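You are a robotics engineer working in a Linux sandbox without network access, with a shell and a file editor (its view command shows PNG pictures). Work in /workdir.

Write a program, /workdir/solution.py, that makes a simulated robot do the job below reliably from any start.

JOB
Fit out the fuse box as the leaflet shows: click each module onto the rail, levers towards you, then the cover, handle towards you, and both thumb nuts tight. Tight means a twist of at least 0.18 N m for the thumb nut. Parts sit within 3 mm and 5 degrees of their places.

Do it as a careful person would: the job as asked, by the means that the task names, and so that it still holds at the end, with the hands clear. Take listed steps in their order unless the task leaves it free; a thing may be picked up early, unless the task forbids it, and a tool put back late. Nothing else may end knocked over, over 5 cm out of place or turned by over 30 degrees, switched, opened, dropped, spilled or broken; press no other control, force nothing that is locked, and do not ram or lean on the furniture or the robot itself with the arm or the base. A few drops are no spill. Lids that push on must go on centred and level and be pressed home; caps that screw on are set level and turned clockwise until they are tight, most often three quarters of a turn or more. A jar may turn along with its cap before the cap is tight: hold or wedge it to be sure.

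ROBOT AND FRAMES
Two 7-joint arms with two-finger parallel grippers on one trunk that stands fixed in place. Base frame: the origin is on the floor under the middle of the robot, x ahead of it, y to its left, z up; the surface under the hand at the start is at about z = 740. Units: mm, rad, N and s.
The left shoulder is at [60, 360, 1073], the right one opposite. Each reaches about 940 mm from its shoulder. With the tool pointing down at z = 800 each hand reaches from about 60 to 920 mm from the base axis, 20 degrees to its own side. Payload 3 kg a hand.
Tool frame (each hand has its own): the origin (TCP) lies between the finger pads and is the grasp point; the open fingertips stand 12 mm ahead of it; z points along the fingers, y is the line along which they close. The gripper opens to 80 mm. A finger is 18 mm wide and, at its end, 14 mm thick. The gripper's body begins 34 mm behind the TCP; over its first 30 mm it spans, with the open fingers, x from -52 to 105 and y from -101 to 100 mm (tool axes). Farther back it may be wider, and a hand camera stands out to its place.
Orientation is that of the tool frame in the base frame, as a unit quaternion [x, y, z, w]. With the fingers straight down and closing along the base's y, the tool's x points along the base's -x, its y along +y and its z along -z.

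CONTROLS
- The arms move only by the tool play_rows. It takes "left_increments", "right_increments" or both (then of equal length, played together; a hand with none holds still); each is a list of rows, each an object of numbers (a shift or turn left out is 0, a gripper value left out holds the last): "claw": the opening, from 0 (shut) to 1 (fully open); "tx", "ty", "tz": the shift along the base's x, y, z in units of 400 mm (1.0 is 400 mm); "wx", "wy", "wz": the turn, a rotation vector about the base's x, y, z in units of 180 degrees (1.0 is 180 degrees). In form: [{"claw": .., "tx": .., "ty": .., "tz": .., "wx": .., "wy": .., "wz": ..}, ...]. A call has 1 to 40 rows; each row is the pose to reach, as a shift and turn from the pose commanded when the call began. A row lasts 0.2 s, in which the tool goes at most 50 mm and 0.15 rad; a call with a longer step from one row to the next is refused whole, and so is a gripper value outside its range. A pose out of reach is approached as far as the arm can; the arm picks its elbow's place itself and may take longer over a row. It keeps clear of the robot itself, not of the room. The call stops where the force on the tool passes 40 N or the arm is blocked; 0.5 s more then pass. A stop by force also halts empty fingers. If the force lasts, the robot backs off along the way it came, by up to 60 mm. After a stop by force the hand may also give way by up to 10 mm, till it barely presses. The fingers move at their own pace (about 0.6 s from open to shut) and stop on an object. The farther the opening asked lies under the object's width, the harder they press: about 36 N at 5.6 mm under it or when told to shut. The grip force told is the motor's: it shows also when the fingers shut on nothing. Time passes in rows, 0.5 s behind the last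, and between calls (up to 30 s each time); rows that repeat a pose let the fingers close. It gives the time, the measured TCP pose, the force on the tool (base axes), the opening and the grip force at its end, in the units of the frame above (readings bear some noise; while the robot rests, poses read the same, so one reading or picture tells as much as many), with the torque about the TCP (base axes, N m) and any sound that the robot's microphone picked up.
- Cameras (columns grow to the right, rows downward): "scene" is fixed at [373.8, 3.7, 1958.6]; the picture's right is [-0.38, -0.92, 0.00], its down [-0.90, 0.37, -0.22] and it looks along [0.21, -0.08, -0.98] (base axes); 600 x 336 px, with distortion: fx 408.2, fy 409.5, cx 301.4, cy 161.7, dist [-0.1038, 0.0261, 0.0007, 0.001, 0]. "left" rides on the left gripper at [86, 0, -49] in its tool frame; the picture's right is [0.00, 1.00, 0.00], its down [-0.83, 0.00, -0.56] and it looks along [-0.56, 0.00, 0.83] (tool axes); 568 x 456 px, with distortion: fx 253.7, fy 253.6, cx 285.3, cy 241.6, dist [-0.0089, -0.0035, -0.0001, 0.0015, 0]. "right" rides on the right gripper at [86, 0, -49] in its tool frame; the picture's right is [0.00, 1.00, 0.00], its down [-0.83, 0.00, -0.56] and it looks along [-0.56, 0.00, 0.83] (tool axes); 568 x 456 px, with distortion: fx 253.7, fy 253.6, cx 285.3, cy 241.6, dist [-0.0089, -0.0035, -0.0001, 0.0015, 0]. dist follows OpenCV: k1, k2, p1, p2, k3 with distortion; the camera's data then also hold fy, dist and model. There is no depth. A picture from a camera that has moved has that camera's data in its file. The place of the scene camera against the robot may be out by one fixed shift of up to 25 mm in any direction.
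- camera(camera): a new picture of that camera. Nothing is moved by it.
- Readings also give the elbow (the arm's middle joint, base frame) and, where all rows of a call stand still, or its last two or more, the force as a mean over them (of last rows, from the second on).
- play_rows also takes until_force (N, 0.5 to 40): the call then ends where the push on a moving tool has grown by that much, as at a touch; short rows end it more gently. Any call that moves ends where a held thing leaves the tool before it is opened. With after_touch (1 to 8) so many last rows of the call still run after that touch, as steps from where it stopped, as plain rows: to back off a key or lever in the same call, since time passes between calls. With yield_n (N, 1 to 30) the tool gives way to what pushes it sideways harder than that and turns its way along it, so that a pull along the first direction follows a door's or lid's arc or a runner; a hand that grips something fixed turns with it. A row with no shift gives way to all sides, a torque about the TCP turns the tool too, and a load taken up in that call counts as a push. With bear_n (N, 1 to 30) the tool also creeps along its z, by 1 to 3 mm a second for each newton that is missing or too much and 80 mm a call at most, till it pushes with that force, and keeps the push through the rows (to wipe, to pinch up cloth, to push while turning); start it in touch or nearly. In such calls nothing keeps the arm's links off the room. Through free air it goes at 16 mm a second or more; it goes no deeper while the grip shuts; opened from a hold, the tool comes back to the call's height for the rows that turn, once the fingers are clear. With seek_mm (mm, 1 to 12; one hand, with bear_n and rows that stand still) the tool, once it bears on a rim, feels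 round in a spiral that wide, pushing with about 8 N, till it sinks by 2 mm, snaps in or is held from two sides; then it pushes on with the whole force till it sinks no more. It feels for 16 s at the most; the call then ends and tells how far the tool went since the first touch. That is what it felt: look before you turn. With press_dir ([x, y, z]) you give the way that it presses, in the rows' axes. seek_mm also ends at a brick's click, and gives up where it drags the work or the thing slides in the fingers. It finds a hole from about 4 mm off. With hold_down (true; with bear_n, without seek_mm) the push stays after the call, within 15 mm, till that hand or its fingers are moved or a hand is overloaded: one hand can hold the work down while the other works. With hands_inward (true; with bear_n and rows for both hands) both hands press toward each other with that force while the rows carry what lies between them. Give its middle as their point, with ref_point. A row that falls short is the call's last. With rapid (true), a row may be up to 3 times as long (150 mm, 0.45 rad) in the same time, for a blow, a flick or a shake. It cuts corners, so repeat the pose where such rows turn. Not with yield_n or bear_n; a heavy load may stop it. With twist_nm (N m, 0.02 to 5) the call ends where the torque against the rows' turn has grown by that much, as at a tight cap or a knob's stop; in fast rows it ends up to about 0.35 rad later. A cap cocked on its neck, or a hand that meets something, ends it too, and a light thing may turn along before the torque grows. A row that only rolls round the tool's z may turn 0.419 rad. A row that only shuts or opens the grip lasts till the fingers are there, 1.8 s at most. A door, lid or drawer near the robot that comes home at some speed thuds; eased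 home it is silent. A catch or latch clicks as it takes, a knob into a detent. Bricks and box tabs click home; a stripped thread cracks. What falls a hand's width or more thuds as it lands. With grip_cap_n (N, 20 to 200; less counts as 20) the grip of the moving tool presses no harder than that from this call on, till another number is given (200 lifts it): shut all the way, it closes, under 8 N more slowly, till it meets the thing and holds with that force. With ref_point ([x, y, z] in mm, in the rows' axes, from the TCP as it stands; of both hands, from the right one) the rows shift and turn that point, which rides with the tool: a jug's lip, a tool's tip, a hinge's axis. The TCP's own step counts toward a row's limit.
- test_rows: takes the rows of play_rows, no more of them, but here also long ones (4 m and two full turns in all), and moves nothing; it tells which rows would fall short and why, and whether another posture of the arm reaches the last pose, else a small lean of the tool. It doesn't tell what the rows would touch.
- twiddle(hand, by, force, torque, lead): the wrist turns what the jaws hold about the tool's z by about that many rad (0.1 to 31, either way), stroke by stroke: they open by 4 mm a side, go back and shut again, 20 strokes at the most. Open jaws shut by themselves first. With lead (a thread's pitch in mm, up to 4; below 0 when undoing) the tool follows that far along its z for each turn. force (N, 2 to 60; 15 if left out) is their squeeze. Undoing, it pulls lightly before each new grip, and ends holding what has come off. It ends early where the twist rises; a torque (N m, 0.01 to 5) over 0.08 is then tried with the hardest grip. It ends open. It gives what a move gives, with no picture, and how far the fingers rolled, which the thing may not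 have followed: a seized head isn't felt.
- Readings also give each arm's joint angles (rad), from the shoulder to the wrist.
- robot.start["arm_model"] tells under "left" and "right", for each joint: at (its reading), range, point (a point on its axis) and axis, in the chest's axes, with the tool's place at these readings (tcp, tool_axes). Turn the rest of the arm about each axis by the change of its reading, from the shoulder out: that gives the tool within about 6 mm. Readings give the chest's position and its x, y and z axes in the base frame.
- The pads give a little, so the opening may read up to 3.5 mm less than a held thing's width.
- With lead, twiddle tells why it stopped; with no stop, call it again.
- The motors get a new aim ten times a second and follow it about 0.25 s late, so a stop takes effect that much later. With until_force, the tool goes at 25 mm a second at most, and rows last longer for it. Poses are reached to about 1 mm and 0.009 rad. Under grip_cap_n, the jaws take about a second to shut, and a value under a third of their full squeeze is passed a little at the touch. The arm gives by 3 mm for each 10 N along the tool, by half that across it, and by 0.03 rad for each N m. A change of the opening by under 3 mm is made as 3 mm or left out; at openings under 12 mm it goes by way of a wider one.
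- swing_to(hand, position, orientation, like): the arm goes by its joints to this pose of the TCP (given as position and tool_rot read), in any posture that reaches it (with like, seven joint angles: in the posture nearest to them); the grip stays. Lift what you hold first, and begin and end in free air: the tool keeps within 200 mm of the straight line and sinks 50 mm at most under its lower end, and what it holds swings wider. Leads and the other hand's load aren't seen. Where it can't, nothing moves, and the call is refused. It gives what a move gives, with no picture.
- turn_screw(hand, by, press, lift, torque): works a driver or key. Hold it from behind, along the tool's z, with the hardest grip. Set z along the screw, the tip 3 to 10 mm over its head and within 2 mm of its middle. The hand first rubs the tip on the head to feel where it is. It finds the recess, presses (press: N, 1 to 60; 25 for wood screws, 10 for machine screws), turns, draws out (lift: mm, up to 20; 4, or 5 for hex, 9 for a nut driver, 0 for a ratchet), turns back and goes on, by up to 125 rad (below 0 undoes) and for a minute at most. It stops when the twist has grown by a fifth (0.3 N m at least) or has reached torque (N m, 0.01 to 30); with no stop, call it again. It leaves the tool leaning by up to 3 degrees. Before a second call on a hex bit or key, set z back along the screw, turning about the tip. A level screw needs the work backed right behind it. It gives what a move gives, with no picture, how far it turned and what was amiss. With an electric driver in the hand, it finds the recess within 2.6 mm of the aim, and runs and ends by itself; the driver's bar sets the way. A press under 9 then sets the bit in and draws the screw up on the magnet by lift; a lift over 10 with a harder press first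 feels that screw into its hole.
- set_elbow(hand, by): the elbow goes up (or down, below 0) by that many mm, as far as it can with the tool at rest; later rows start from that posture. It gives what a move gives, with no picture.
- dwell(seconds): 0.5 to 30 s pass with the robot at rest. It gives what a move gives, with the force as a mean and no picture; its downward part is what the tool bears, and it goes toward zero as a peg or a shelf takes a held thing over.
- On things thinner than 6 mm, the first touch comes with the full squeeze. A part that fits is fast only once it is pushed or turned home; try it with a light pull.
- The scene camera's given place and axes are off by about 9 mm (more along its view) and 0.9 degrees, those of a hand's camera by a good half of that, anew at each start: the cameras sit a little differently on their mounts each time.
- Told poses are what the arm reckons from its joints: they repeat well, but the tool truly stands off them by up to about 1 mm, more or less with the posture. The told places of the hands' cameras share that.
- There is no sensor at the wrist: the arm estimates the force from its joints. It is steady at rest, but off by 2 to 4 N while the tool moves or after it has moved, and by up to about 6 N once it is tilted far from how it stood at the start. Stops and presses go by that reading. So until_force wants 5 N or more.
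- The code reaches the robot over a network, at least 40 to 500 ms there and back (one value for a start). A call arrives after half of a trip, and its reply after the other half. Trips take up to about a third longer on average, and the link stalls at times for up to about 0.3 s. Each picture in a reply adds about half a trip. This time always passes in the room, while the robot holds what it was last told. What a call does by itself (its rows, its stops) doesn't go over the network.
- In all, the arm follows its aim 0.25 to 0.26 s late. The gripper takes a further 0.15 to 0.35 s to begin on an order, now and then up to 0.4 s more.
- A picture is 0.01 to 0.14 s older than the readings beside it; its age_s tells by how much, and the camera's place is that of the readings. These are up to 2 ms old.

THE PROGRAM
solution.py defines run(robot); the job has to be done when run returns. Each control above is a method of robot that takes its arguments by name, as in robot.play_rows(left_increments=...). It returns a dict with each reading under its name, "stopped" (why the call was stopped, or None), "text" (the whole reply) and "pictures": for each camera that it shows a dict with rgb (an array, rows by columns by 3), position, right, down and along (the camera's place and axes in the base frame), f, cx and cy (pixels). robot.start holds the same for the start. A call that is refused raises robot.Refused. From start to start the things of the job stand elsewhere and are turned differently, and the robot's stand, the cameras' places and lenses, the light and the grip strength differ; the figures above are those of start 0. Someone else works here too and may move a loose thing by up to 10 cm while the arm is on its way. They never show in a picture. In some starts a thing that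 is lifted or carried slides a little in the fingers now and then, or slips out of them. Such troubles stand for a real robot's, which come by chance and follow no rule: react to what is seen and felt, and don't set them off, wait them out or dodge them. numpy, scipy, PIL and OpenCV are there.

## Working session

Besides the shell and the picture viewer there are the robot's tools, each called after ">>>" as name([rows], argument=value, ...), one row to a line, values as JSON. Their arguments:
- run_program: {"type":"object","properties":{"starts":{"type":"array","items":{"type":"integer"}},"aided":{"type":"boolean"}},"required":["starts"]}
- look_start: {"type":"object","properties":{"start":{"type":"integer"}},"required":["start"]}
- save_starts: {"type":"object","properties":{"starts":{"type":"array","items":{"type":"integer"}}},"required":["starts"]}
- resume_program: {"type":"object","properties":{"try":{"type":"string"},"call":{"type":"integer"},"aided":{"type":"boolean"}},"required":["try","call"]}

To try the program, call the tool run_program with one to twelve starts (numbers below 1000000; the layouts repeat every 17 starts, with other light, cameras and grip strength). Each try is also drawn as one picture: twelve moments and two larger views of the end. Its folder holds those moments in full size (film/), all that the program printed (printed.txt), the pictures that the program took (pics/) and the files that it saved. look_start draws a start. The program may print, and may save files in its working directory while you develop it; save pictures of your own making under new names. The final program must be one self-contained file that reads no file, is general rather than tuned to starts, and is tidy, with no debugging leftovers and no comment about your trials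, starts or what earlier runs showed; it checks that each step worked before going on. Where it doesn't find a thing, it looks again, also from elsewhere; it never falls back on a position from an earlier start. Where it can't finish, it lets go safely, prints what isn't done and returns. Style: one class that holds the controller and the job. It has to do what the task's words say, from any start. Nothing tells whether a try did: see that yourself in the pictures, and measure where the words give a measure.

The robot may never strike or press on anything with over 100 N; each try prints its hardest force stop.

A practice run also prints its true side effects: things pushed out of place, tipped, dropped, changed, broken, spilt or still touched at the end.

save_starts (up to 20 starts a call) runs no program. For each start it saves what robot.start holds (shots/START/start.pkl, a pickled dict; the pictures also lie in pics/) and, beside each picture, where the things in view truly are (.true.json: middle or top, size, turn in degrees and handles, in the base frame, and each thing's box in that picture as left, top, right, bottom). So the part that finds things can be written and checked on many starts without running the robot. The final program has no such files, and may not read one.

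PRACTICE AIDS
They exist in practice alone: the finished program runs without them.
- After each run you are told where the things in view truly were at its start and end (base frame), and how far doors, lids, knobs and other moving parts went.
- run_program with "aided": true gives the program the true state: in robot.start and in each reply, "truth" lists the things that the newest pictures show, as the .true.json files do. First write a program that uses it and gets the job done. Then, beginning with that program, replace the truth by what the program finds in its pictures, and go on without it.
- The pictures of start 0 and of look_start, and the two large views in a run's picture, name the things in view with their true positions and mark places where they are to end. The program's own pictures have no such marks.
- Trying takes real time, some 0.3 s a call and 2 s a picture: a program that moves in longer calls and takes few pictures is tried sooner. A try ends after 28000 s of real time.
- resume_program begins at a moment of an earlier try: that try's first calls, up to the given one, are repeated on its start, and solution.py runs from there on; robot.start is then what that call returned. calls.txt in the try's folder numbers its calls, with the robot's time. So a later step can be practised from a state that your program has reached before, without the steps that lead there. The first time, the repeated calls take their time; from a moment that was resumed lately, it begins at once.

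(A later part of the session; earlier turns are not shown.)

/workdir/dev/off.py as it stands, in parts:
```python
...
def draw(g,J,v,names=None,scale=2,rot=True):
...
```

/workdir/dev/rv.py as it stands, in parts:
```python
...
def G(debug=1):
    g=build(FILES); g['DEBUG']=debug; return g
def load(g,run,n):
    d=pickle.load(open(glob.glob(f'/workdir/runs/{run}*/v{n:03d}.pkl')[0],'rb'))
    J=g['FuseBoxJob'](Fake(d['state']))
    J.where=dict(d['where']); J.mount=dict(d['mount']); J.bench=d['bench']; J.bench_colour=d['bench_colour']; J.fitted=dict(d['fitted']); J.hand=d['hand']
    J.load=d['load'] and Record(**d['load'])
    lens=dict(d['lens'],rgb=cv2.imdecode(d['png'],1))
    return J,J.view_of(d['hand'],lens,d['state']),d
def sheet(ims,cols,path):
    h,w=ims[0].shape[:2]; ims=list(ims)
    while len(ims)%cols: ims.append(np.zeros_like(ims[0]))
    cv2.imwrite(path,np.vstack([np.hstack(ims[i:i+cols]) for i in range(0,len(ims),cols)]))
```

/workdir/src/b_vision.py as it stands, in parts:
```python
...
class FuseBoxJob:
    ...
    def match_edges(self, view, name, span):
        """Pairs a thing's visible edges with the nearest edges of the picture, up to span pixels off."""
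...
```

```bash
cd /workdir; ls runs/013_start51 | head -20; ls runs/013_start51/film; grep -n -i "setback\|stopped" runs/013_start*/printed.txt | cut -c1-330
```

```text
calls.txt
film
film.png
pics
printed.txt
solution.py
v001.pkl
v002.pkl
v003.pkl
v004.pkl
v005.pkl
v006.pkl
v007.pkl
v008.pkl
v009.pkl
v010.pkl
v011.pkl
v012.pkl
v013.pkl
v014.pkl
00_0s.png
01_37s.png
02_115s.png
03_170s.png
04_237s.png
05_370s.png
06_519s.png
07_801s.png
08_938s.png
09_1100s.png
10_1404s.png
11_1583s.png
runs/013_start51/printed.txt:92:      > r [ 674.7 -151.5  819.3] miss [-0.   0.5 -0.2  0.   0.   0.1] F [-1.8 -2.2 -0.2] w 45.0  heard: snap stopped in row 2 (right hand): the force on the tool passed its limit at 40 N (the readings are from after the stop); the commanded pose is now the measured one
runs/013_start51/printed.txt:123:      > l [509.6   1.2 789.4] miss [ 0.6  0.1 11.4  0.2  0.2 -0.1] F [-0.7  1.1  2.5] w 45.0 {'until_force': 8} stopped in row 19 (left hand): the force on the tool changed by as much as was asked; the commanded pose now lies on the row's line, as far along as the tool go
runs/013_start51/printed.txt:124:      > l [509.6   1.2 789.4] miss [ 0.7  0.2 11.4  0.2  0.2  0.1] F [-0.4  0.3  2.4] w 45.0 {'until_force': 8} stopped in row 3 (left hand): the force on the tool changed by as much as was asked; the commanded pose now lies on the row's line, as far along as the tool got
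runs/013_start51/printed.txt:159:      > r [ 674.6 -172.6  820.7] miss [-0.   0.1 -0.3  0.1  0.1  0.1] F [ 1.1 -3.7  1.2] w 44.6  heard: snap stopped in row 2 (right hand): the force on the tool passed its limit at 40 N (the readings are from after the stop); the commanded pose is now the measured one
runs/013_start51/printed.txt:265:      > l [449.2 -80.5 789.4] miss [ 0.3 -0.  11.9  0.1  0.1  0.3] F [ 0.4 -0.8  0.1] w 44.8 {'until_force': 8} stopped in row 19 (left hand): the force on the tool changed by as much as was asked; the commanded pose now lies on the row's line, as far along as the tool go
runs/013_start51/printed.txt:266:      > l [449.2 -80.5 789.4] miss [ 0.2  0.3 11.9 -0.1  0.1  0.3] F [ 0.8 -0.9  1. ] w 44.8 {'until_force': 8} stopped in row 3 (left hand): the force on the tool changed by as much as was asked; the commanded pose now lies on the row's line, as far along as the tool got
runs/013_start51/printed.txt:344:      > r [ 674.9 -246.1  820.4] miss [ 0.2  1.2 -1.3  0.2  0.1  0. ] F [-4.1  1.2 -3.6] w 45.0  heard: snap stopped in row 2 (right hand): the force on the tool passed its limit at 48 N (the readings are from after the stop); the commanded pose is now the measured one
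runs/013_start51/printed.txt:380:      > l [ 444.2 -160.5  744.2] miss [ 0.7 -1.2 12.1  0.  -0.1 -0.1] F [0.5 0.  2.2] w 44.2 {'until_force': 8} stopped in row 20 (left hand): the force on the tool changed by as much as was asked; the commanded pose now lies on the row's line, as far along as the tool go
runs/013_start51/printed.txt:381:      > l [ 444.2 -160.5  744.2] miss [ 0.6 -1.  12.   0.  -0.1 -0.1] F [ 0.7 -0.6  2.2] w 44.2 {'until_force': 8} stopped in row 3 (left hand): the force on the tool changed by as much as was asked; the commanded pose now lies on the row's line, as far along as the tool got
runs/013_start51/printed.txt:410:      > l [442.8 -80.  787.3] miss [ 0.  -0.3 13.8  0.1 -0.5  0. ] F [-0.2 -0.3 -1.1] w 44.2 {'until_force': 8} stopped in row 19 (left hand): the force on the tool changed by as much as was asked; the commanded pose now lies on the row's line, as far along as the tool go
runs/013_start51/printed.txt:411:      > l [442.8 -80.  787.3] miss [ 0.2 -0.2 13.9  0.  -0.3 -0.1] F [-0.5 -0.2 -2.3] w 44.2 {'until_force': 8} stopped in row 3 (left hand): the force on the tool changed by as much as was asked; the commanded pose now lies on the row's line, as far along as the tool got
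runs/013_start51/printed.txt:486:      > l [445.8 -83.6 790. ] miss [-0.2  0.1 10.2 -0.1 -0.2 -0.3] F [ 0.2 -2.3 -1.5] w 45.1 {'until_force': 8} stopped in row 19 (left hand): the force on the tool changed by as much as was asked; the commanded pose now lies on the row's line, as far along as the tool go
runs/013_start51/printed.txt:487:      > l [445.8 -83.6 790. ] miss [-0.  -0.1 10.2 -0.2 -0.2 -0.2] F [ 0.3 -1.8 -1. ] w 45.1 {'until_force': 8} stopped in row 3 (left hand): the force on the tool changed by as much as was asked; the commanded pose now lies on the row's line, as far along as the tool got
runs/013_start51/printed.txt:592:Setback: the case isn't where it was.
runs/013_start51/printed.txt:602:      > r [369.2  -0.4 750.6] miss [ 0.5  0.2 12.8  0.1  0.1 -0.1] F [-0.8 -1.5 -3.9] w 14.1 {'until_force': 8} stopped in row 19 (right hand): the force on the tool changed by as much as was asked; the commanded pose now lies on the row's line, as far along as the tool g
runs/013_start51/printed.txt:603:      > r [369.2  -0.4 750.6] miss [ 0.2  0.1 12.9  0.1  0.1 -0.1] F [ 0.1 -2.9 -2.2] w 14.1 {'until_force': 8} stopped in row 3 (right hand): the force on the tool changed by as much as was asked; the commanded pose now lies on the row's line, as far along as the tool go
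runs/013_start51/printed.txt:664:Setback: the case isn't where it was.
runs/013_start51/printed.txt:674:      > r [369.2   1.3 751.8] miss [ 0.6 -0.  12.5  0.  -0.  -0.2] F [ 0.  -1.  -0.6] w 14.1 {'until_force': 8} stopped in row 19 (right hand): the force on the tool changed by as much as was asked; the commanded pose now lies on the row's line, as far along as the tool g
runs/013_start51/printed.txt:675:      > r [369.2   1.3 751.8] miss [ 0.7  0.2 12.5 -0.2 -0.  -0.2] F [ 0.5  1.  -1.6] w 14.1 {'until_force': 8} stopped in row 3 (right hand): the force on the tool changed by as much as was asked; the commanded pose now lies on the row's line, as far along as the tool go
runs/013_start51/printed.txt:736:Setback: the case isn't where it was.
runs/013_start51/printed.txt:746:      > r [369.2  -0.4 751.1] miss [ 0.2 -0.3 12.1  0.   0.  -0.3] F [-0.4 -1.2 -0.8] w 14.1 {'until_force': 8} stopped in row 20 (right hand): the force on the tool changed by as much as was asked; the commanded pose now lies on the row's line, as far along as the tool g
runs/013_start51/printed.txt:747:      > r [369.2  -0.4 751.1] miss [-0.  -0.5 12.3  0.   0.  -0.3] F [-0.8 -1.7 -0.2] w 14.1 {'until_force': 8} stopped in row 3 (right hand): the force on the tool changed by as much as was asked; the commanded pose now lies on the row's line, as far along as the tool go
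runs/013_start51/printed.txt:808:Setback: the case isn't where it was.
runs/013_start51/printed.txt:818:      > r [369.2  -0.4 752.4] miss [ 0.   0.5 12.2 -0.   0.   0.1] F [ 0.8 -1.   0.5] w 13.8 {'until_force': 8} stopped in row 20 (right hand): the force on the tool changed by as much as was asked; the commanded pose now lies on the row's line, as far along as the tool g
runs/013_start51/printed.txt:819:      > r [369.2  -0.4 752.4] miss [-0.2  0.5 12.2 -0.2  0.   0.1] F [ 1.2 -1.  -2.7] w 13.8 {'until_force': 8} stopped in row 3 (right hand): the force on the tool changed by as much as was asked; the commanded pose now lies on the row's line, as far along as the tool go
runs/013_start51/printed.txt:910:Setback: the case isn't where it was.
runs/013_start51/printed.txt:920:      > r [449.8 -79.7 742.2] miss [ 0.3  0.9 12.   0.1  0.1 -0.1] F [-0.1 -1.9  0.1] w 24.5 {'until_force': 8} stopped in row 18 (right hand): the force on the tool changed by as much as was asked; the commanded pose now lies on the row's line, as far along as the tool g
runs/013_start51/printed.txt:921:      > r [449.8 -79.7 742.2] miss [ 0.2  1.  11.9  0.2  0.1 -0. ] F [1.4 0.1 1.4] w 24.5 {'until_force': 8} stopped in row 3 (right hand): the force on the tool changed by as much as was asked; the commanded pose now lies on the row's line, as far along as the tool go
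runs/013_start51/printed.txt:980:      > l [674.8 -30.1 826.6] miss [-0.5  0.1  3.3  0.1  0.1  0.1] F [1.6 0.4 0.5] w 24.8 {'until_force': 8} stopped in row 9 (left hand): the force on the tool changed by as much as was asked; the commanded pose now lies on the row's line, as far along as the tool got
runs/013_start51/printed.txt:981:      > l [674.8 -30.1 826.6] miss [-0.5  0.1  3.2  0.   0.1  0.2] F [1.5 0.3 0.4] w 24.8 {'until_force': 8} stopped in row 2 (left hand): the force on the tool changed by as much as was asked; the commanded pose now lies on the row's line, as far along as the tool got
runs/013_start51/printed.txt:986:      > l [674.8 -30.1 823.6] miss [   0.6    1.    -1.6    2.1    1.1 -157.6] F [ 0.5 -0.1  1.9] w 37.8 twiddle fingers rolled: 9.896 strokes: 5 stopped: the twist at the wrist rose to the torque asked for
runs/013_start51/printed.txt:1025:Setback: the case isn't where it was.
runs/013_start51/printed.txt:1037:      > r [450.2 -79.3 743. ] miss [ 0.8  1.2 12.1  0.1 -0.2 -0. ] F [ 0.2 -2.7  0.7] w 25.1 {'until_force': 8} stopped in row 20 (right hand): the force on the tool changed by as much as was asked; the commanded pose now lies on the row's line, as far along as the tool g
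runs/013_start51/printed.txt:1038:      > r [450.2 -79.3 743. ] miss [ 0.5  0.4 12.  -0.1 -0.1 -0. ] F [-1.  -0.9  0.3] w 25.1 {'until_force': 8} stopped in row 3 (right hand): the force on the tool changed by as much as was asked; the commanded pose now lies on the row's line, as far along as the tool go
runs/013_start52/printed.txt:67:Setback: the black isn't where it was.
runs/013_start52/printed.txt:122:Setback: the black isn't where it was.
runs/013_start52/printed.txt:177:Setback: the black isn't where it was.
runs/013_start52/printed.txt:253:      > l [509.7 -78.4 789.5] miss [ 0.5 -0.4 11.7  0.3 -0.   0.1] F [-0.1 -1.1  3.1] w 44.5 {'until_force': 8} stopped in row 20 (left hand): the force on the tool changed by as much as was asked; the commanded pose now lies on the row's line, as far along as the tool go
runs/013_start52/printed.txt:254:      > l [509.7 -78.4 789.5] miss [ 0.5 -0.2 11.6  0.4  0.1  0.1] F [ 0.3 -0.9  1.7] w 44.5 {'until_force': 8} stopped in row 3 (left hand): the force on the tool changed by as much as was asked; the commanded pose now lies on the row's line, as far along as the tool got
runs/013_start52/printed.txt:281:      > l [509.6   1.5 788.1] miss [ 0.9 -0.2 11.9  0.4 -0.4 -0.1] F [ 0.9 -2.2 -1. ] w 45.0 {'until_force': 8} stopped in row 20 (left hand): the force on the tool changed by as much as was asked; the commanded pose now lies on the row's line, as far along as the tool go
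runs/013_start52/printed.txt:282:      > l [509.6   1.5 788.1] miss [ 0.8  0.1 11.9  0.1 -0.1 -0.1] F [-0.3 -1.4  0.2] w 45.0 {'until_force': 8} stopped in row 3 (left hand): the force on the tool changed by as much as was asked; the commanded pose now lies on the row's line, as far along as the tool got
runs/013_start61/printed.txt:226:      > l [697.2 270.2 920. ] miss [ 0.   0.1  0.1 -0.1 -0.2 -0.1] F [-0.6  0.9 -0.9] w 34.7  stopped in row 3 (left hand): the held thing left the tool; the commanded pose is now the measured one
runs/013_start61/printed.txt:227:Setback: the yellow has slipped out.
runs/013_start61/printed.txt:374:      > l [469.4   0.  794.6] miss [ 0.7 -0.5  6.   0.2  0.1 -0.6] F [-4.6 -0.2  1.1] w 44.3 {'until_force': 8} stopped in row 20 (left hand): the force on the tool changed by as much as was asked; the commanded pose now lies on the row's line, as far along as the tool go
runs/013_start61/printed.txt:375:      > l [469.4   0.  794.6] miss [-0.1 -0.7  5.9  0.2  0.1 -0.2] F [-4.3 -1.6  0.4] w 44.3 {'until_force': 8} stopped in row 3 (left hand): the force on the tool changed by as much as was asked; the commanded pose now lies on the row's line, as far along as the tool got
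runs/013_start61/printed.txt:453:      > l [373.4 -16.3 747.9] miss [ 0.1  0.6 12.8 -0.5  0.1 -0.2] F [-0.7  1.  -1.7] w 45.0 {'until_force': 8} stopped in row 19 (left hand): the force on the tool changed by as much as was asked; the commanded pose now lies on the row's line, as far along as the tool go
runs/013_start61/printed.txt:454:      > l [373.4 -16.3 747.9] miss [ 0.   0.5 13.1 -0.4  0.1  0.1] F [-1.6 -0.2 -2.3] w 45.0 {'until_force': 8} stopped in row 3 (left hand): the force on the tool changed by as much as was asked; the commanded pose now lies on the row's line, as far along as the tool got
runs/013_start61/printed.txt:481:      > l [391.8   0.3 791.5] miss [ 0.7 -0.4 12.6 -0.   0.2 -0.1] F [ 1.3 -0.1 -0.8] w 45.0 {'until_force': 8} stopped in row 19 (left hand): the force on the tool changed by as much as was asked; the commanded pose now lies on the row's line, as far along as the tool go
runs/013_start61/printed.txt:482:      > l [391.8   0.3 791.5] miss [ 0.8 -0.4 12.6  0.1  0.2 -0.2] F [1.4 0.9 0.3] w 45.0 {'until_force': 8} stopped in row 3 (left hand): the force on the tool changed by as much as was asked; the commanded pose now lies on the row's line, as far along as the tool got
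runs/013_start61/printed.txt:623:      > l [639.4  75.  827.1] miss [-0.4  0.3  3.3  0.   0.1  0.1] F [0.3 0.9 0. ] w 23.6 {'until_force': 8} stopped in row 10 (left hand): the force on the tool changed by as much as was asked; the commanded pose now lies on the row's line, as far along as the tool go
runs/013_start61/printed.txt:624:      > l [639.4  75.  827.1] miss [-0.4  0.3  3.3  0.   0.1  0.1] F [-0.2  1.1  0.2] w 23.6 {'until_force': 8} stopped in row 2 (left hand): the force on the tool changed by as much as was asked; the commanded pose now lies on the row's line, as far along as the tool got
runs/013_start61/printed.txt:629:      > l [639.4  75.  824.1] miss [ -0.8   0.4  -0.4   0.4   0.4 -11.1] F [-1.1 -0.1 -1.3] w 36.9 twiddle fingers rolled: 10.577 strokes: 6 stopped: the twist at the wrist rose to the torque asked for
runs/013_start61/printed.txt:648:      > r [ 541.1 -384.1  784.3] miss [-0.1  0.4 -0.1 -0.  -0.  -0. ] F [ 2.9  0.8 -1.2] w 0.0  stopped in row 4 (right hand): the held thing left the tool; the commanded pose is now the measured one
runs/013_start61/printed.txt:649:Setback: the second nut has slipped out.
runs/013_start61/printed.txt:708:      > r [ 639.8 -203.9  826.5] miss [-0.4 -0.3  3.4 -0.1 -0.2  0. ] F [ 1.9  0.8 -0.4] w 24.8 {'until_force': 8} stopped in row 10 (right hand): the force on the tool changed by as much as was asked; the commanded pose now lies on the row's line, as far along as the tool g
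runs/013_start61/printed.txt:709:      > r [ 639.8 -203.9  826.5] miss [-0.4 -0.3  3.4 -0.1 -0.2  0. ] F [ 1.9  0.8 -0.7] w 24.8 {'until_force': 8} stopped in row 2 (right hand): the force on the tool changed by as much as was asked; the commanded pose now lies on the row's line, as far along as the tool go
runs/013_start61/printed.txt:714:      > r [ 639.8 -203.9  823.5] miss [-0.8 -0.6  1.1 -0.5  0.6  7.8] F [ 1.2  2.6 -0.6] w 37.8 twiddle fingers rolled: 10.193 strokes: 7 stopped: the twist at the wrist rose to the torque asked for
runs/013_start66/printed.txt:91:      > r [ 674.5 -150.6  819.5] miss [-0.   0.1  0.3  0.1 -0.4  0. ] F [1.2 0.3 1.8] w 44.8  heard: snap stopped in row 2 (right hand): the force on the tool passed its limit at 40 N (the readings are from after the stop); the commanded pose is now the measured one
runs/013_start66/printed.txt:122:      > l [509.7   0.7 802.2] miss [ 1.2  0.1 11.5  0.2 -0.  -0.3] F [ 0.3 -1.9  2.4] w 44.3 {'until_force': 8} stopped in row 14 (left hand): the force on the tool changed by as much as was asked; the commanded pose now lies on the row's line, as far along as the tool go
runs/013_start66/printed.txt:123:      > l [509.7   0.7 802.2] miss [ 0.8 -0.1 11.5  0.1 -0.   0.1] F [ 0.1 -1.2  2.6] w 44.3 {'until_force': 8} stopped in row 3 (left hand): the force on the tool changed by as much as was asked; the commanded pose now lies on the row's line, as far along as the tool got
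runs/013_start66/printed.txt:220:      > l [619.6 238.8 837.5] miss [ 0.2  0.3 -0.5 -0.   0.   0. ] F [ 2.4 -2.2  0.5] w 34.6  stopped in row 4 (left hand): the held thing left the tool; the commanded pose is now the measured one
runs/013_start66/printed.txt:221:Setback: the orange has slipped out.
runs/013_start66/printed.txt:288:      > l [449.1 -80.3 789.2] miss [ 0.1 -0.3 11.7  0.1 -0.2  0.6] F [ 0.5 -0.6  3.6] w 44.6 {'until_force': 8} stopped in row 19 (left hand): the force on the tool changed by as much as was asked; the commanded pose now lies on the row's line, as far along as the tool go
runs/013_start66/printed.txt:289:      > l [449.1 -80.3 789.2] miss [ 0.3 -0.6 11.5  0.  -0.2  0.5] F [ 1.2 -1.8  1.8] w 44.6 {'until_force': 8} stopped in row 3 (left hand): the force on the tool changed by as much as was asked; the commanded pose now lies on the row's line, as far along as the tool got
runs/013_start66/printed.txt:357:      > l [448.6 -80.4 802.1] miss [ 0.4 -0.4 11.8  0.1 -0.1  0.2] F [-0.5 -1.7  1.4] w 44.3 {'until_force': 8} stopped in row 15 (left hand): the force on the tool changed by as much as was asked; the commanded pose now lies on the row's line, as far along as the tool go
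runs/013_start66/printed.txt:358:      > l [448.6 -80.4 802.1] miss [ 0.1 -0.  11.8  0.1 -0.1  0.2] F [ 0.1 -3.   1.6] w 44.3 {'until_force': 8} stopped in row 3 (left hand): the force on the tool changed by as much as was asked; the commanded pose now lies on the row's line, as far along as the tool got
runs/013_start66/printed.txt:395:      > r [ 674.3 -228.3  820. ] miss [-0.   0.6 -0.2 -0.2 -0.2 -0.1] F [-1.8 -2.   5. ] w 44.8  heard: snap stopped in row 2 (right hand): the force on the tool passed its limit at 40 N (the readings are from after the stop); the commanded pose is now the measured one
runs/013_start66/printed.txt:434:      > r [ 674.4 -245.4  819.3] miss [ 0.3 -0.1  0.5  0.2 -0.1  0. ] F [ 2.5 -0.5  2.6] w 44.8  heard: snap stopped in row 1 (right hand): the force on the tool passed its limit at 40 N (the readings are from after the stop); the commanded pose is now the measured one
runs/013_start66/printed.txt:464:      > r [445.1 -75.1 785.9] miss [-1.  -0.3 13.9 -0.3 -0.1 -0.2] F [0.  1.  2.1] w 44.3 {'until_force': 8} stopped in row 19 (right hand): the force on the tool changed by as much as was asked; the commanded pose now lies on the row's line, as far along as the tool g
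runs/013_start66/printed.txt:465:      > r [445.1 -75.1 785.9] miss [-1.1 -0.1 13.8 -0.4  0.   0.1] F [-0.3  1.3  0.3] w 44.3 {'until_force': 8} stopped in row 3 (right hand): the force on the tool changed by as much as was asked; the commanded pose now lies on the row's line, as far along as the tool go
runs/013_start66/printed.txt:515:Setback: the blank doesn't sit in its place.
runs/013_start66/printed.txt:652:      > l [419.8  -2.6 788.4] miss [ 0.6  0.3 11.1  0.4  0.1 -0.4] F [ 0.5 -1.7  0.6] w 45.0 {'until_force': 8} stopped in row 19 (left hand): the force on the tool changed by as much as was asked; the commanded pose now lies on the row's line, as far along as the tool go
runs/013_start66/printed.txt:653:      > l [419.8  -2.6 788.4] miss [ 0.5  0.3 11.1  0.4  0.  -0.1] F [ 0.7 -2.3  0.6] w 45.0 {'until_force': 8} stopped in row 3 (left hand): the force on the tool changed by as much as was asked; the commanded pose now lies on the row's line, as far along as the tool got
runs/013_start66/printed.txt:669:      > r [419.5   0.9 831.2] miss [ 0.6  0.1 -0.4  0.2 -0.2 -0. ] F [-0.2  0.9  1.5] w 15.8  stopped in row 4 (right hand): the held thing left the tool; the commanded pose is now the measured one
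runs/013_start66/printed.txt:670:Setback: the grey has slipped out.
runs/013_start66/printed.txt:755:      > l [814.7  51.4 783.9] miss [ 0.4 -0.3  6.7  0.  -0.1 -0.1] F [-0.8 -1.6  3.3] w 12.1 {'until_force': 8} stopped in row 11 (left hand): the force on the tool changed by as much as was asked; the commanded pose now lies on the row's line, as far along as the tool go
runs/013_start66/printed.txt:756:      > l [814.7  51.4 783.9] miss [ 0.   0.1  6.7  0.  -0.1 -0.1] F [-0.1 -1.6  3.2] w 12.1 {'until_force': 8} stopped in row 3 (left hand): the force on the tool changed by as much as was asked; the commanded pose now lies on the row's line, as far along as the tool got
```

```bash
cd /workdir; sed -n 570,600p runs/013_start51/printed.txt | cut -c1-240; echo ......; sed -n 880,975p runs/013_start51/printed.txt | grep -v "^      >" | cut -c1-240; cat dev/rv.py; cat dev/off.py
```

```text
      > l [ 400.  560. 1050.] miss [-0.2 -0.5  0.4  0.2 -0.1 -0.3] F [ 1.1 -0.8  1.3] w 80.0 
  plan cover weighed 2 cpu 77
      0 right part [ 715. -539.  740.] [0. 0. 1.] grip [-51.5   0.   24. ] w 14 lean 0 yaw 88 posture [550.  31. -59.] cost 0.29
      1 right part [ 675. -170.  799.] [0. 0. 1.] grip [-51.5   0.   24. ] w 14 lean 0 yaw 90 posture [509.  33. -26.] cost 0.1
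      > r [ 663.1 -536.8  920. ] miss [ 0.1 -0.7 -1.1  0.   0.4 -0.3] F [ 1.8 -1.4  1.7] w 22.6 
  [v076] right [ 663.2 -537.5  918.9] t 645.4 cpu 77
    found cover 0.94 0.89 [ 714.6 -538.6  740. ] [-0.  0.  1.] -2 of 1
      > r [ 663.2 -536.6  809. ] miss [ 0.   0.6  1.1  0.1 -0.3  0.1] F [ 1.2 -0.5  2.1] w 22.6 
  [v077] right [ 663.2 -536.   810.1] t 647.5 cpu 77
    found cover 0.89 0.55 [ 714.7 -537.2  740.2] [ 0. -0.  1.] -2 of 1
      > r [ 663.2 -535.   764.1] miss [-0.2 -0.4  0.2  0.1 -0.1 -0.2] F [-1.4 -1.5  1.2] w 22.6 {'until_force': 8}
      > r [ 663.  -535.4  764.3] miss [ 0.1 -0.2 -1.  -0.1  0.2  0. ] F [ 0.7 -0.5  3. ] w 14.1 
      > r [ 663.1 -535.6  793.3] miss [-0.5  0.1  0.4  0.2 -0.   0. ] F [-1.7 -1.3 -3.4] w 14.1 
      > r [ 662.6 -535.5  920. ] miss [ 0.6 -0.2 -0.3 -0.4 -0.1 -0. ] F [-0.2 -1.4 -2.6] w 14.1 
  plan cover weighed 2 cpu 78
      0 right part [ 715. -538.  897.] [ 0. -0.  1.] grip [-51.5  -0.6  23.2] w 14 lean 0 yaw 87 posture [542.  47. -58.] cost 0.0
      1 right part [ 675. -170.  799.] [0. 0. 1.] grip [-51.5  -0.6  23.2] w 14 lean 0 yaw 90 posture [508.  33. -26.] cost 0.0
      > r [ 623.8 -170.8  892.5] miss [ 0.2  0.6  0.6  0.2 -0.1  0.4] F [ 0.2 -0.1 -2.3] w 14.1 
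      > r [ 623.8 -170.8  867.5] miss [-0.6  0.5 -0.1 -0.   0.2 -0.1] F [-0.7  0.2 -1. ] w 14.1 
  [v078] right [ 623.2 -170.3  867.4] t 659.7 cpu 78
    grip cover 0.77 [56, 58, 59, 55, 47, 53, 47, 44, 26, 56, 48, 11] [ 0.14  0.65 -0.45 -0.06 -0.05  0.14]
    case 0.31 [ 674.41 -169.38  739.73] -0.1
Setback: the case isn't where it was.
      > r [ 623.2 -170.3  920. ] miss [ 0.2 -1.1 -0.1  0.   0.  -0. ] F [ 0.   0.1 -3.2] w 14.1 
  plan cover weighed 14 cpu 79
      0 right part [ 674. -171.  897.] [-0.  0.  1.] grip [-50.9  -0.5  22.7] w 14 lean 0 yaw 90 posture [510.  44. -26.] cost 0.0
      2 right part [420.   0. 740.] [0. 0. 1.] grip [-50.9  -0.5  22.7] w 14 lean 0 yaw 90 posture [400.  14.   4.] cost 0.16
      2 right part [420.   0. 740.] [0. 0. 1.] grip [-51.5   0.   24. ] w 14 lean 0 yaw 90 posture [399.  14.   4.] cost 0.15
      1 right part [ 675. -170.  799.] [0. 0. 1.] grip [-51.5   0.   24. ] w 14 lean 0 yaw 90 posture [509.  33. -26.] cost 0.0
      > r [369.1  -0.5 802.7] miss [-0.2  0.5 -0.4 -0.2 -0.2 -0.1] F [ 0.1 -2.1 -2.6] w 14.1 
  [v079] right [368.9  -0.  802.3] t 666.5 cpu 79
......
    cover depth 0.55
  [v151] right [ 623.1 -169.2  875.6] t 1055.8 cpu 120
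    case 0.91 [ 674.47 -169.72  739.97] 0.03
    seated cover 0.91 [-0.38 -0.22  0.6  -0.05  0.15 -0.04]
== first nut 1055.8
  plan first nut weighed 2 cpu 121
      0 right part [ 511. -328.  740.] [-0.  0.  1.] grip [ 0.   0.  14.7] w 25 lean 0 yaw -16 posture [381.  11.  65.] cost 0.3
      15 right part [674. -30. 808.] [-0. -0.  1.] grip [ 0.   0.  14.7] w 25 lean 0 yaw 120 posture [611.  45. -47.] cost 0.0
  [v152] right [ 510.6 -328.3  920.1] t 1060.8 cpu 121
    found first nut 0.85 0.45 [ 511.5 -327.6  740. ] [ 0. -0.  1.] 80 of 1
  [v153] right [ 511.  -327.8  799.6] t 1063.1 cpu 121
    found first nut 0.78 0.52 [ 510.7 -327.5  740. ] [0. 0. 1.] 81 of 1
  plan first nut weighed 10 cpu 121
      0 right part [ 511. -327.  906.] [0. 0. 1.] grip [-0.  -0.4 14.1] w 25 lean 0 yaw -9 posture [369.  36.  58.] cost 0.0
      13 right part [674. -30. 808.] [-0. -0.  1.] grip [-0.  -0.4 14.1] w 25 lean 0 yaw 90 posture [612.  45. -16.] cost 0.23
  [v154] right [675.2 -29.7 844.4] t 1076.0 cpu 121
    grip first nut 0.43 [16, 16, 8, 5, 4, 17, 1, -8, 10, -6, 2, -10] [-0.1   0.23  0.08  0.03  0.41 -0.  ]
    case 0.0 [ 674.47 -169.69  740.01] 0.03
Setback: the case isn't where it was.
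  plan first nut weighed 39 cpu 122
      0 right part [674. -30. 906.] [0. 0. 1.] grip [-0.2 -0.2 14.1] w 25 lean 0 yaw 90 posture [613.  55. -17.] cost 0.0
      39 right part [450. -80. 740.] [0. 0. 1.] grip [-0.2 -0.2 14.1] w 25 lean 0 yaw 180 posture [ 408.   14. -100.] cost 0.24
      39 right part [450. -80. 740.] [0. 0. 1.] grip [ 0.   0.  14.7] w 25 lean 0 yaw 120 posture [408.  14. -39.] cost 0.12
      15 right part [674. -30. 808.] [-0. -0.  1.] grip [ 0.   0.  14.7] w 25 lean 0 yaw 60 posture [611.  45.  13.] cost 0.0
  [v155] right [450.  -80.6 793.8] t 1083.4 cpu 122
    grip first nut 0.59 [24, 23, 10, 8, 23, 15, 2, -1, 9, 7, 0, -4] [-0.01  0.02  0.03  0.03  0.1  -0.  ]
  [v156] right [ 480.  -520.1 1000.2] t 1099.5 cpu 122
  [v157] right [ 729.8 -501.  1000.3] t 1102.8 cpu 122
  [v158] right [ 720.4 -199.1 1000.1] t 1105.5 cpu 122
  [v159] right [ 619.8 -140.4  979.1] t 1109.8 cpu 122
  [v160] right [ 480.6 -159.9  999.9] t 1113.4 cpu 122
  [v161] right [ 619.6 -169.5  980.5] t 1117.2 cpu 122
  [v162] right [ 619.8 -480.6  979.8] t 1119.9 cpu 122
  [v163] left [ 479.7  399.8 1000. ] t 1125.9 cpu 122
  [v164] left [740.4 380.5 999.5] t 1128.7 cpu 123
  [v165] left [ 719.1  119.2 1000.3] t 1131.3 cpu 123
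  [v166] left [620.6  60.7 980.2] t 1134.9 cpu 123
  [v167] left [ 479.7   80.2 1000.2] t 1138.4 cpu 123
  [v168] left [619.8 100.2 979.9] t 1142.2 cpu 123
  [v169] left [620.1 399.3 979.5] t 1145.1 cpu 123
    found case 0.81 0.06 [ 674.2 -170.1  740.1] [-0. -0.  1.] 0 of 1
    found leaflet 0.95 0.28 [ 873.5 -168.7  740.2] [-0.5   0.01  0.87] 1 of 1
    found holder 0.58 0.85 [674.  145.2 738.2] [ 0.   -0.01  1.  ] 0 of 1
    found second nut 0.77 0.38 [ 486.7 -442.5  740. ] [0. 0. 1.] 19 of 1
    found first nut 0.71 0.25 [449.3 -78.4 740.1] [ 0. -0.  1.] -91 of 1
  plan first nut weighed 2 cpu 127
      0 left part [449. -78. 740.] [ 0. -0.  1.] grip [ 0.   0.  14.7] w 25 lean 0 yaw -91 posture [511.  26.   2.] cost 0.12
      15 left part [675. -30. 809.] [ 0. -0.  1.] grip [ 0.   0.  14.7] w 25 lean 0 yaw -150 posture [641.  50. -73.] cost 0.0
  [v170] left [449.2 -78.1 920.4] t 1154.3 cpu 127
    found first nut 0.73 0.51 [450.  -78.3 740. ] [0. 0. 1.] -86 of 1
  [v171] left [450.3 -77.7 799.5] t 1156.3 cpu 128
    found first nut 0.82 0.48 [450.5 -78.2 740. ] [-0.  0.  1.] -94 of 1
  plan first nut weighed 2 cpu 128
      0 left part [450. -78. 905.] [-0.  0.  1.] grip [ 0.6  0.  14.7] w 25 lean 0 yaw -94 posture [501.  43.  -1.] cost 0.0
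      3 left part [675. -30. 809.] [-0.  0.  1.] grip [ 0.6  0.  14.7] w 25 lean 0 yaw 30 posture [642.  50. 107.] cost 0.0
"""restore a job from a vNNN dump"""
import sys,pickle,numpy as np,cv2,glob
from off import *
from types import SimpleNamespace as Record
FILES=['a_head.py','b_vision.py','c_job.py']
def G(debug=1):
    g=build(FILES); g['DEBUG']=debug; return g
def load(g,run,n):
    d=pickle.load(open(glob.glob(f'/workdir/runs/{run}*/v{n:03d}.pkl')[0],'rb'))
    J=g['FuseBoxJob'](Fake(d['state']))
    J.where=dict(d['where']); J.mount=dict(d['mount']); J.bench=d['bench']; J.bench_colour=d['bench_colour']; J.fitted=dict(d['fitted']); J.hand=d['hand']
    J.load=d['load'] and Record(**d['load'])
    lens=dict(d['lens'],rgb=cv2.imdecode(d['png'],1))
    return J,J.view_of(d['hand'],lens,d['state']),d
def sheet(ims,cols,path):
    h,w=ims[0].shape[:2]; ims=list(ims)
    while len(ims)%cols: ims.append(np.zeros_like(ims[0]))
    cv2.imwrite(path,np.vstack([np.hstack(ims[i:i+cols]) for i in range(0,len(ims),cols)]))
import sys,pickle,glob,time,numpy as np,cv2
np.set_printoptions(precision=2,suppress=True,linewidth=220)
def build(files):
    src=''.join(open('/workdir/src/'+f).read() for f in files); g={}; exec(compile(src,'sol','exec'),g); return g
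class Fake:
    class Refused(Exception): pass
    def __init__(s,start): s.start=start
def folder(k): return glob.glob(f'/workdir/runs/00[89]_start{k}/')[0]
def pics(k): return [pickle.load(open(p,'rb')) for p in sorted(glob.glob(folder(k)+'p0*.pkl'))]
def handof(d): return 'left' if np.linalg.norm(np.array(d['position'])-d['state']['left_position'])<150 else 'right'
def truthposes(g,truths):
    T={}
    for t in truths: T[t['name']+(str(round(t['centre'][0]/5)) if 'nut' in t['name'] else '')]=t
    pose=g['pose']; W={}; nuts=list(g['NUTS'])
    for n,t in T.items():
        x,y,z=t['centre']; yaw=t['yaw']+90
        if 'case' in n: W['case']=pose(x,y,740,yaw)
        elif 'cover' in n: W['cover']=pose(x,y,t['foot_top_z'][0],yaw)
        elif 'holder' in n: W['holder']=pose(x,y,740,yaw)
        elif 'leaflet' in n: W['leaflet']=pose(x,y,740,yaw)@pose(-96,0,0,pitch=20)
        elif 'nut' in n:
            if nuts: W[nuts.pop(0)]=pose(x,y,t['foot_top_z'][0])
        else:
            k=n.split()[0]; h=34 if k=='blank' else 37.5
            if t['tilt']<20: W[k]=pose(x,y,z-h,yaw)
            else: W[k]=[pose(x,y,z,t['yaw']+s*r,0,r)@pose(0,0,-h) for r in (90,-90) for s in (1,-1)]
    return W
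def draw(g,J,v,names=None,scale=2,rot=True):
    im=cv2.resize(np.asarray(v.lens['rgb'])[:,:,::-1].copy(),None,fx=scale,fy=scale,interpolation=cv2.INTER_CUBIC)
    for n in names or J.where:
        m=J.match_edges(v,n,2)
        if m is None: continue
        uv=g['project'](v.lens,g['carry'](np.linalg.inv(J.eye(v))@J.where[n],m.points))
        for u,e in zip(uv,m.miss): cv2.circle(im,tuple(int(x) for x in np.round((u+.5)*scale-.5)),1,(0,255,255) if e<1 else (0,0,255),-1)
    return cv2.rotate(im,cv2.ROTATE_180) if rot else im
```

View /workdir/runs/013_start51/film.png

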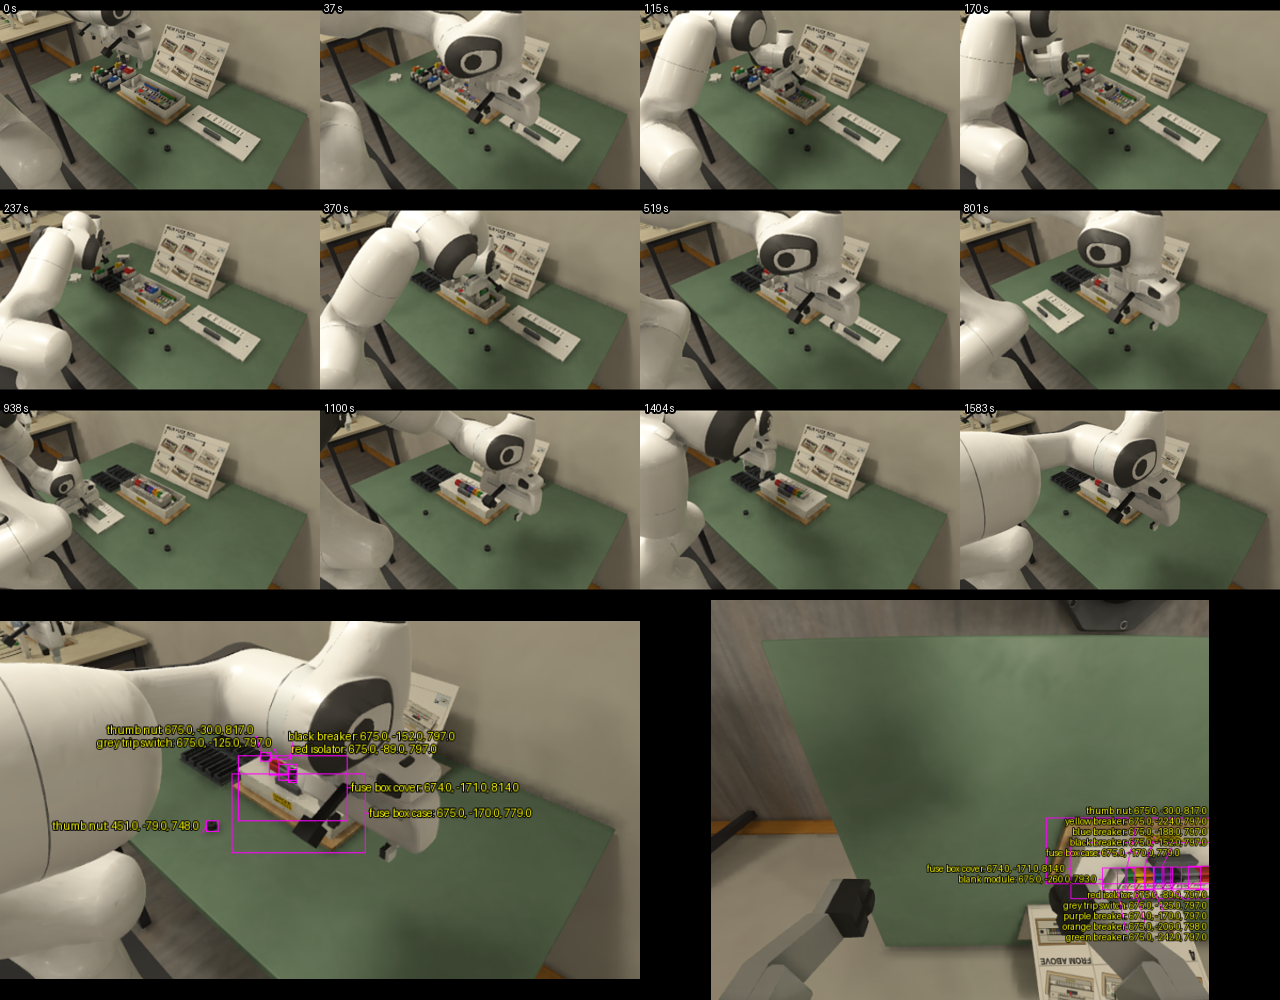

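```bash
cd /workdir/dev; export OMP_NUM_THREADS=1 OPENBLAS_NUM_THREADS=1; cat > t11.py <<'E'
from rv import *
g=G(1)
ims=[]
for n in (78,154,178,172):
    J,v,d=load(g,'013_start51',n)
    m=J.match_edges(v,'case',2)
    print(n, None if m is None else (len(m.miss), m.bold.sum(), round(g['support']([m]),2)))
    for k in J.fitted:
        m=J.match_edges(v,k,2)
        print('   ',k, None if m is None else (len(m.miss), m.bold.sum(), round(g['support']([m]),2)))
    ims.append(draw(g,J,v,scale=1.5,rot=False))
sheet(ims,2,'/tmp/a.png')
E
python3 t11.py
```

```text
78 (74, np.int64(35), np.float64(0.18))
    black (25, np.int64(22), np.float64(0.46))
    purple (30, np.int64(27), np.float64(0.16))
    blue (35, np.int64(26), np.float64(0.77))
    orange (44, np.int64(31), np.float64(0.51))
    yellow (62, np.int64(47), np.float64(0.49))
    green (46, np.int64(46), np.float64(0.36))
    blank (15, np.int64(9), np.float64(0.54))
    grey (46, np.int64(43), np.float64(0.68))
    red (9, np.int64(9), np.float64(0.62))
154 (1, np.int64(0), np.float64(0.0))
    black None
    purple None
    blue None
    orange None
    yellow None
    green None
    blank None
    grey (48, np.int64(40), np.float64(0.52))
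    red (112, np.int64(74), np.float64(0.72))
    cover (62, np.int64(62), np.float64(0.56))
178 (2, np.int64(0), np.float64(0.0))
    black None
    purple None
    blue None
    orange (36, np.int64(16), np.float64(0.0))
    yellow (92, np.int64(56), np.float64(0.4))
    green (80, np.int64(62), np.float64(0.59))
    blank (31, np.int64(0), np.float64(0.0))
    grey None
    red None
    cover (68, np.int64(63), np.float64(0.06))
    first nut None
172 (21, np.int64(19), np.float64(0.78))
    black None
    purple None
    blue None
    orange None
    yellow None
    green None
    blank None
    grey (28, np.int64(10), np.float64(0.36))
    red (138, np.int64(86), np.float64(0.67))
    cover (74, np.int64(49), np.float64(0.83))
```

View /tmp/a.png

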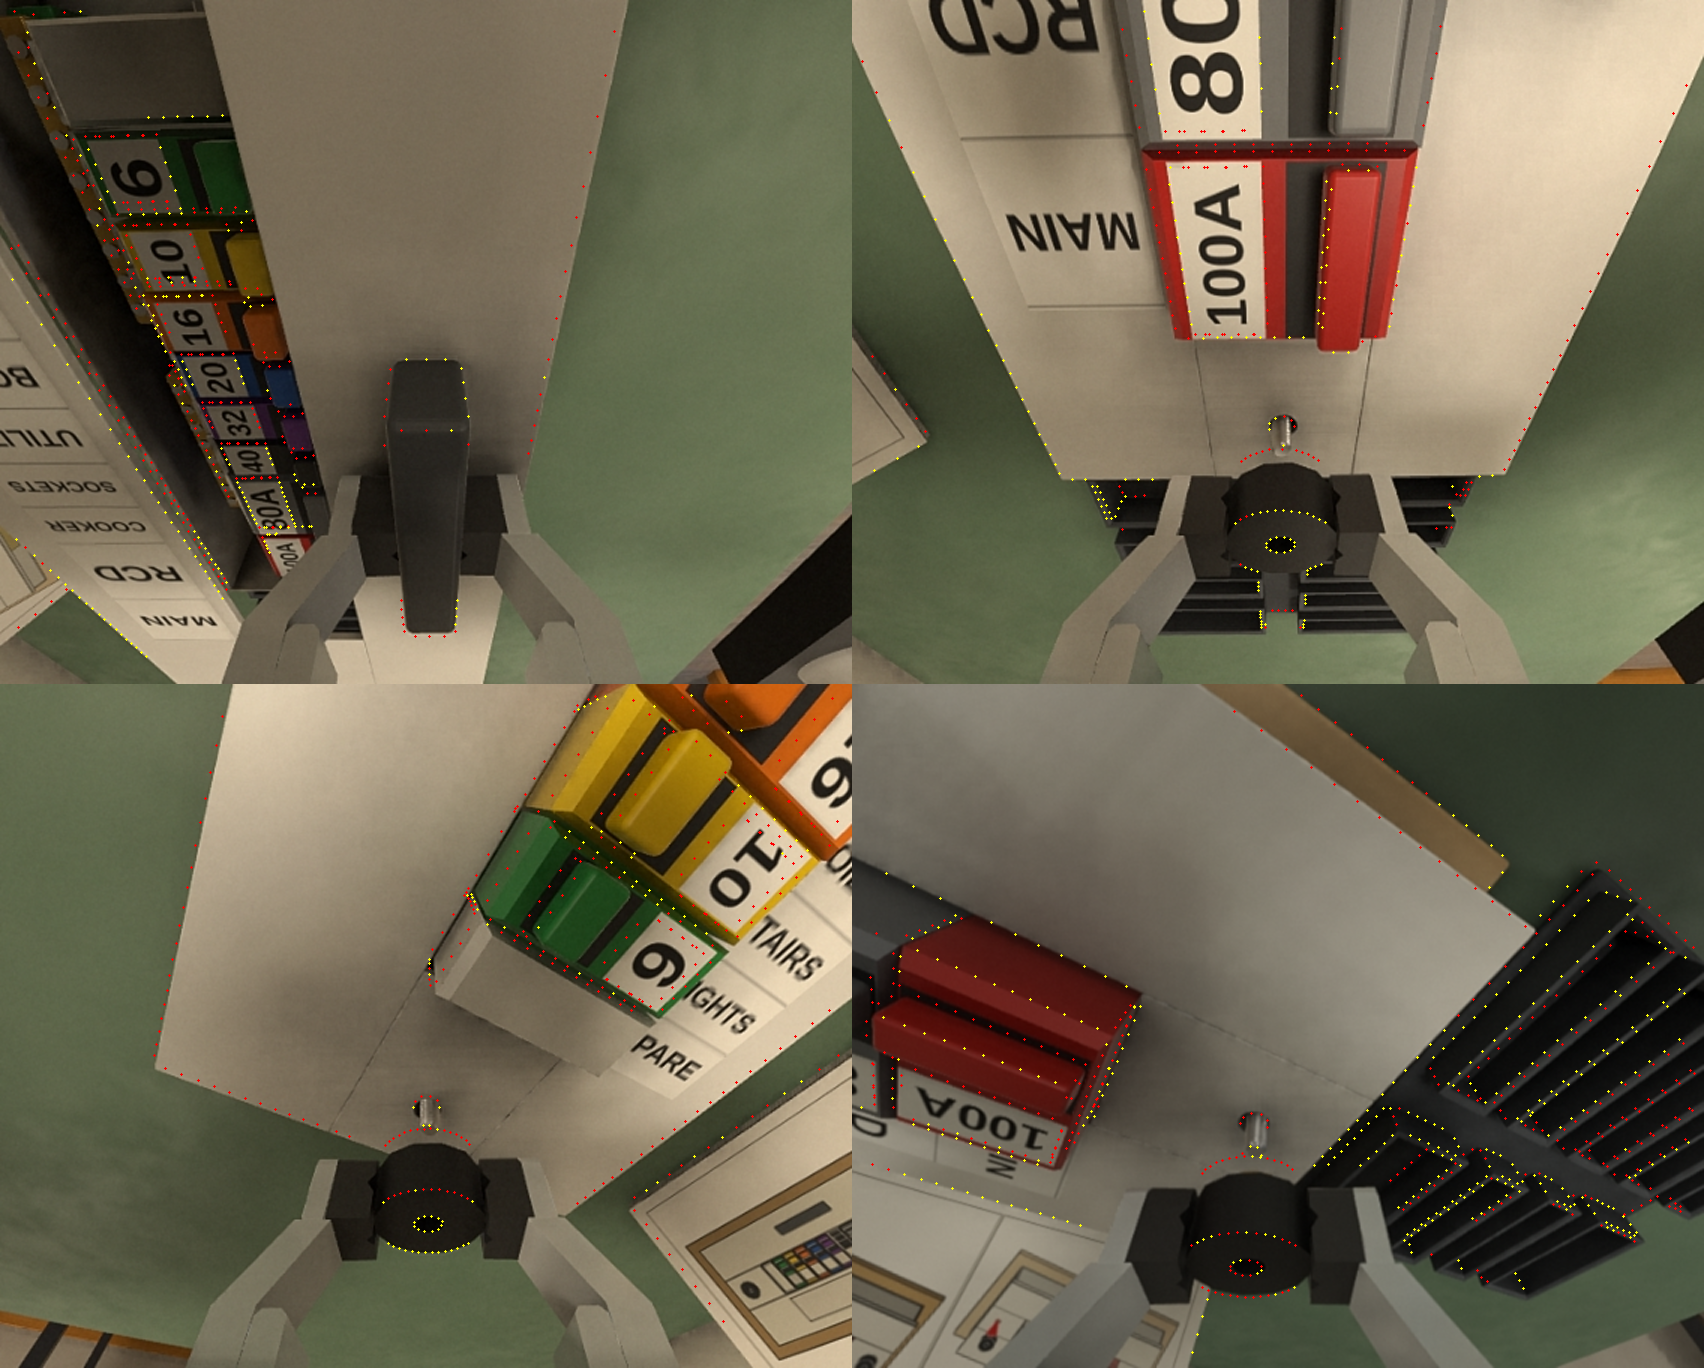

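```bash
cd /workdir/dev; export OMP_NUM_THREADS=1 OPENBLAS_NUM_THREADS=1; cat > t12.py <<'E'
from rv import *
import glob,re
g=G(1)
ims=[]
def crop(J,v,p,r=22,size=300,names=None):
    eye=J.eye(v); s=g['carry'](np.linalg.inv(eye),p); u=g['project'](v.lens,s[None])[0]
    k=r*v.lens['f']/s[2]
    if s[2]<20 or not(0<u[0]<568 and 0<u[1]<456): return None
    z=size/(2*k); M=np.array([[z,0,size/2-z*u[0]],[0,z,size/2-z*u[1]]])
    im=cv2.warpAffine(np.asarray(v.lens['rgb'])[:,:,::-1].copy(),M,(size,size),flags=cv2.INTER_CUBIC)
    im=(255*(im/255.)**0.55).astype(np.uint8)
    return im,s[2]
out=[]
for run in ('013_start51','013_start61'):
  for p in sorted(glob.glob(f'/workdir/runs/{run}/v*.pkl')):
    n=int(p[-7:-4]); d=pickle.load(open(p,'rb'))
    for k in ('first nut','second nut'):
        if k in d['where']:
            at=d['where'][k]; cam=np.array(d['lens']['position']); dv=cam-at[:3,3]; dist=np.linalg.norm(dv)
            el=np.degrees(np.arcsin(dv[2]/dist))
            if dist<260: out.append((el,dist,run,n,k))
out.sort()
for el,dist,run,n,k in out:
    J,v,d=load(g,run,n)
    c=crop(J,v,g['carry'](J.where[k],[0,0,8]))
    if c:
        im=c[0]; cv2.putText(im,f'{run[-2:]} {n} el{el:.0f} d{dist:.0f}',(3,14),0,0.5,(0,255,255),1); ims.append(im)
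    if len(ims)>=20: break
sheet(ims,5,'/tmp/a.png')
E
python3 t12.py
```

```text
(no output)
```

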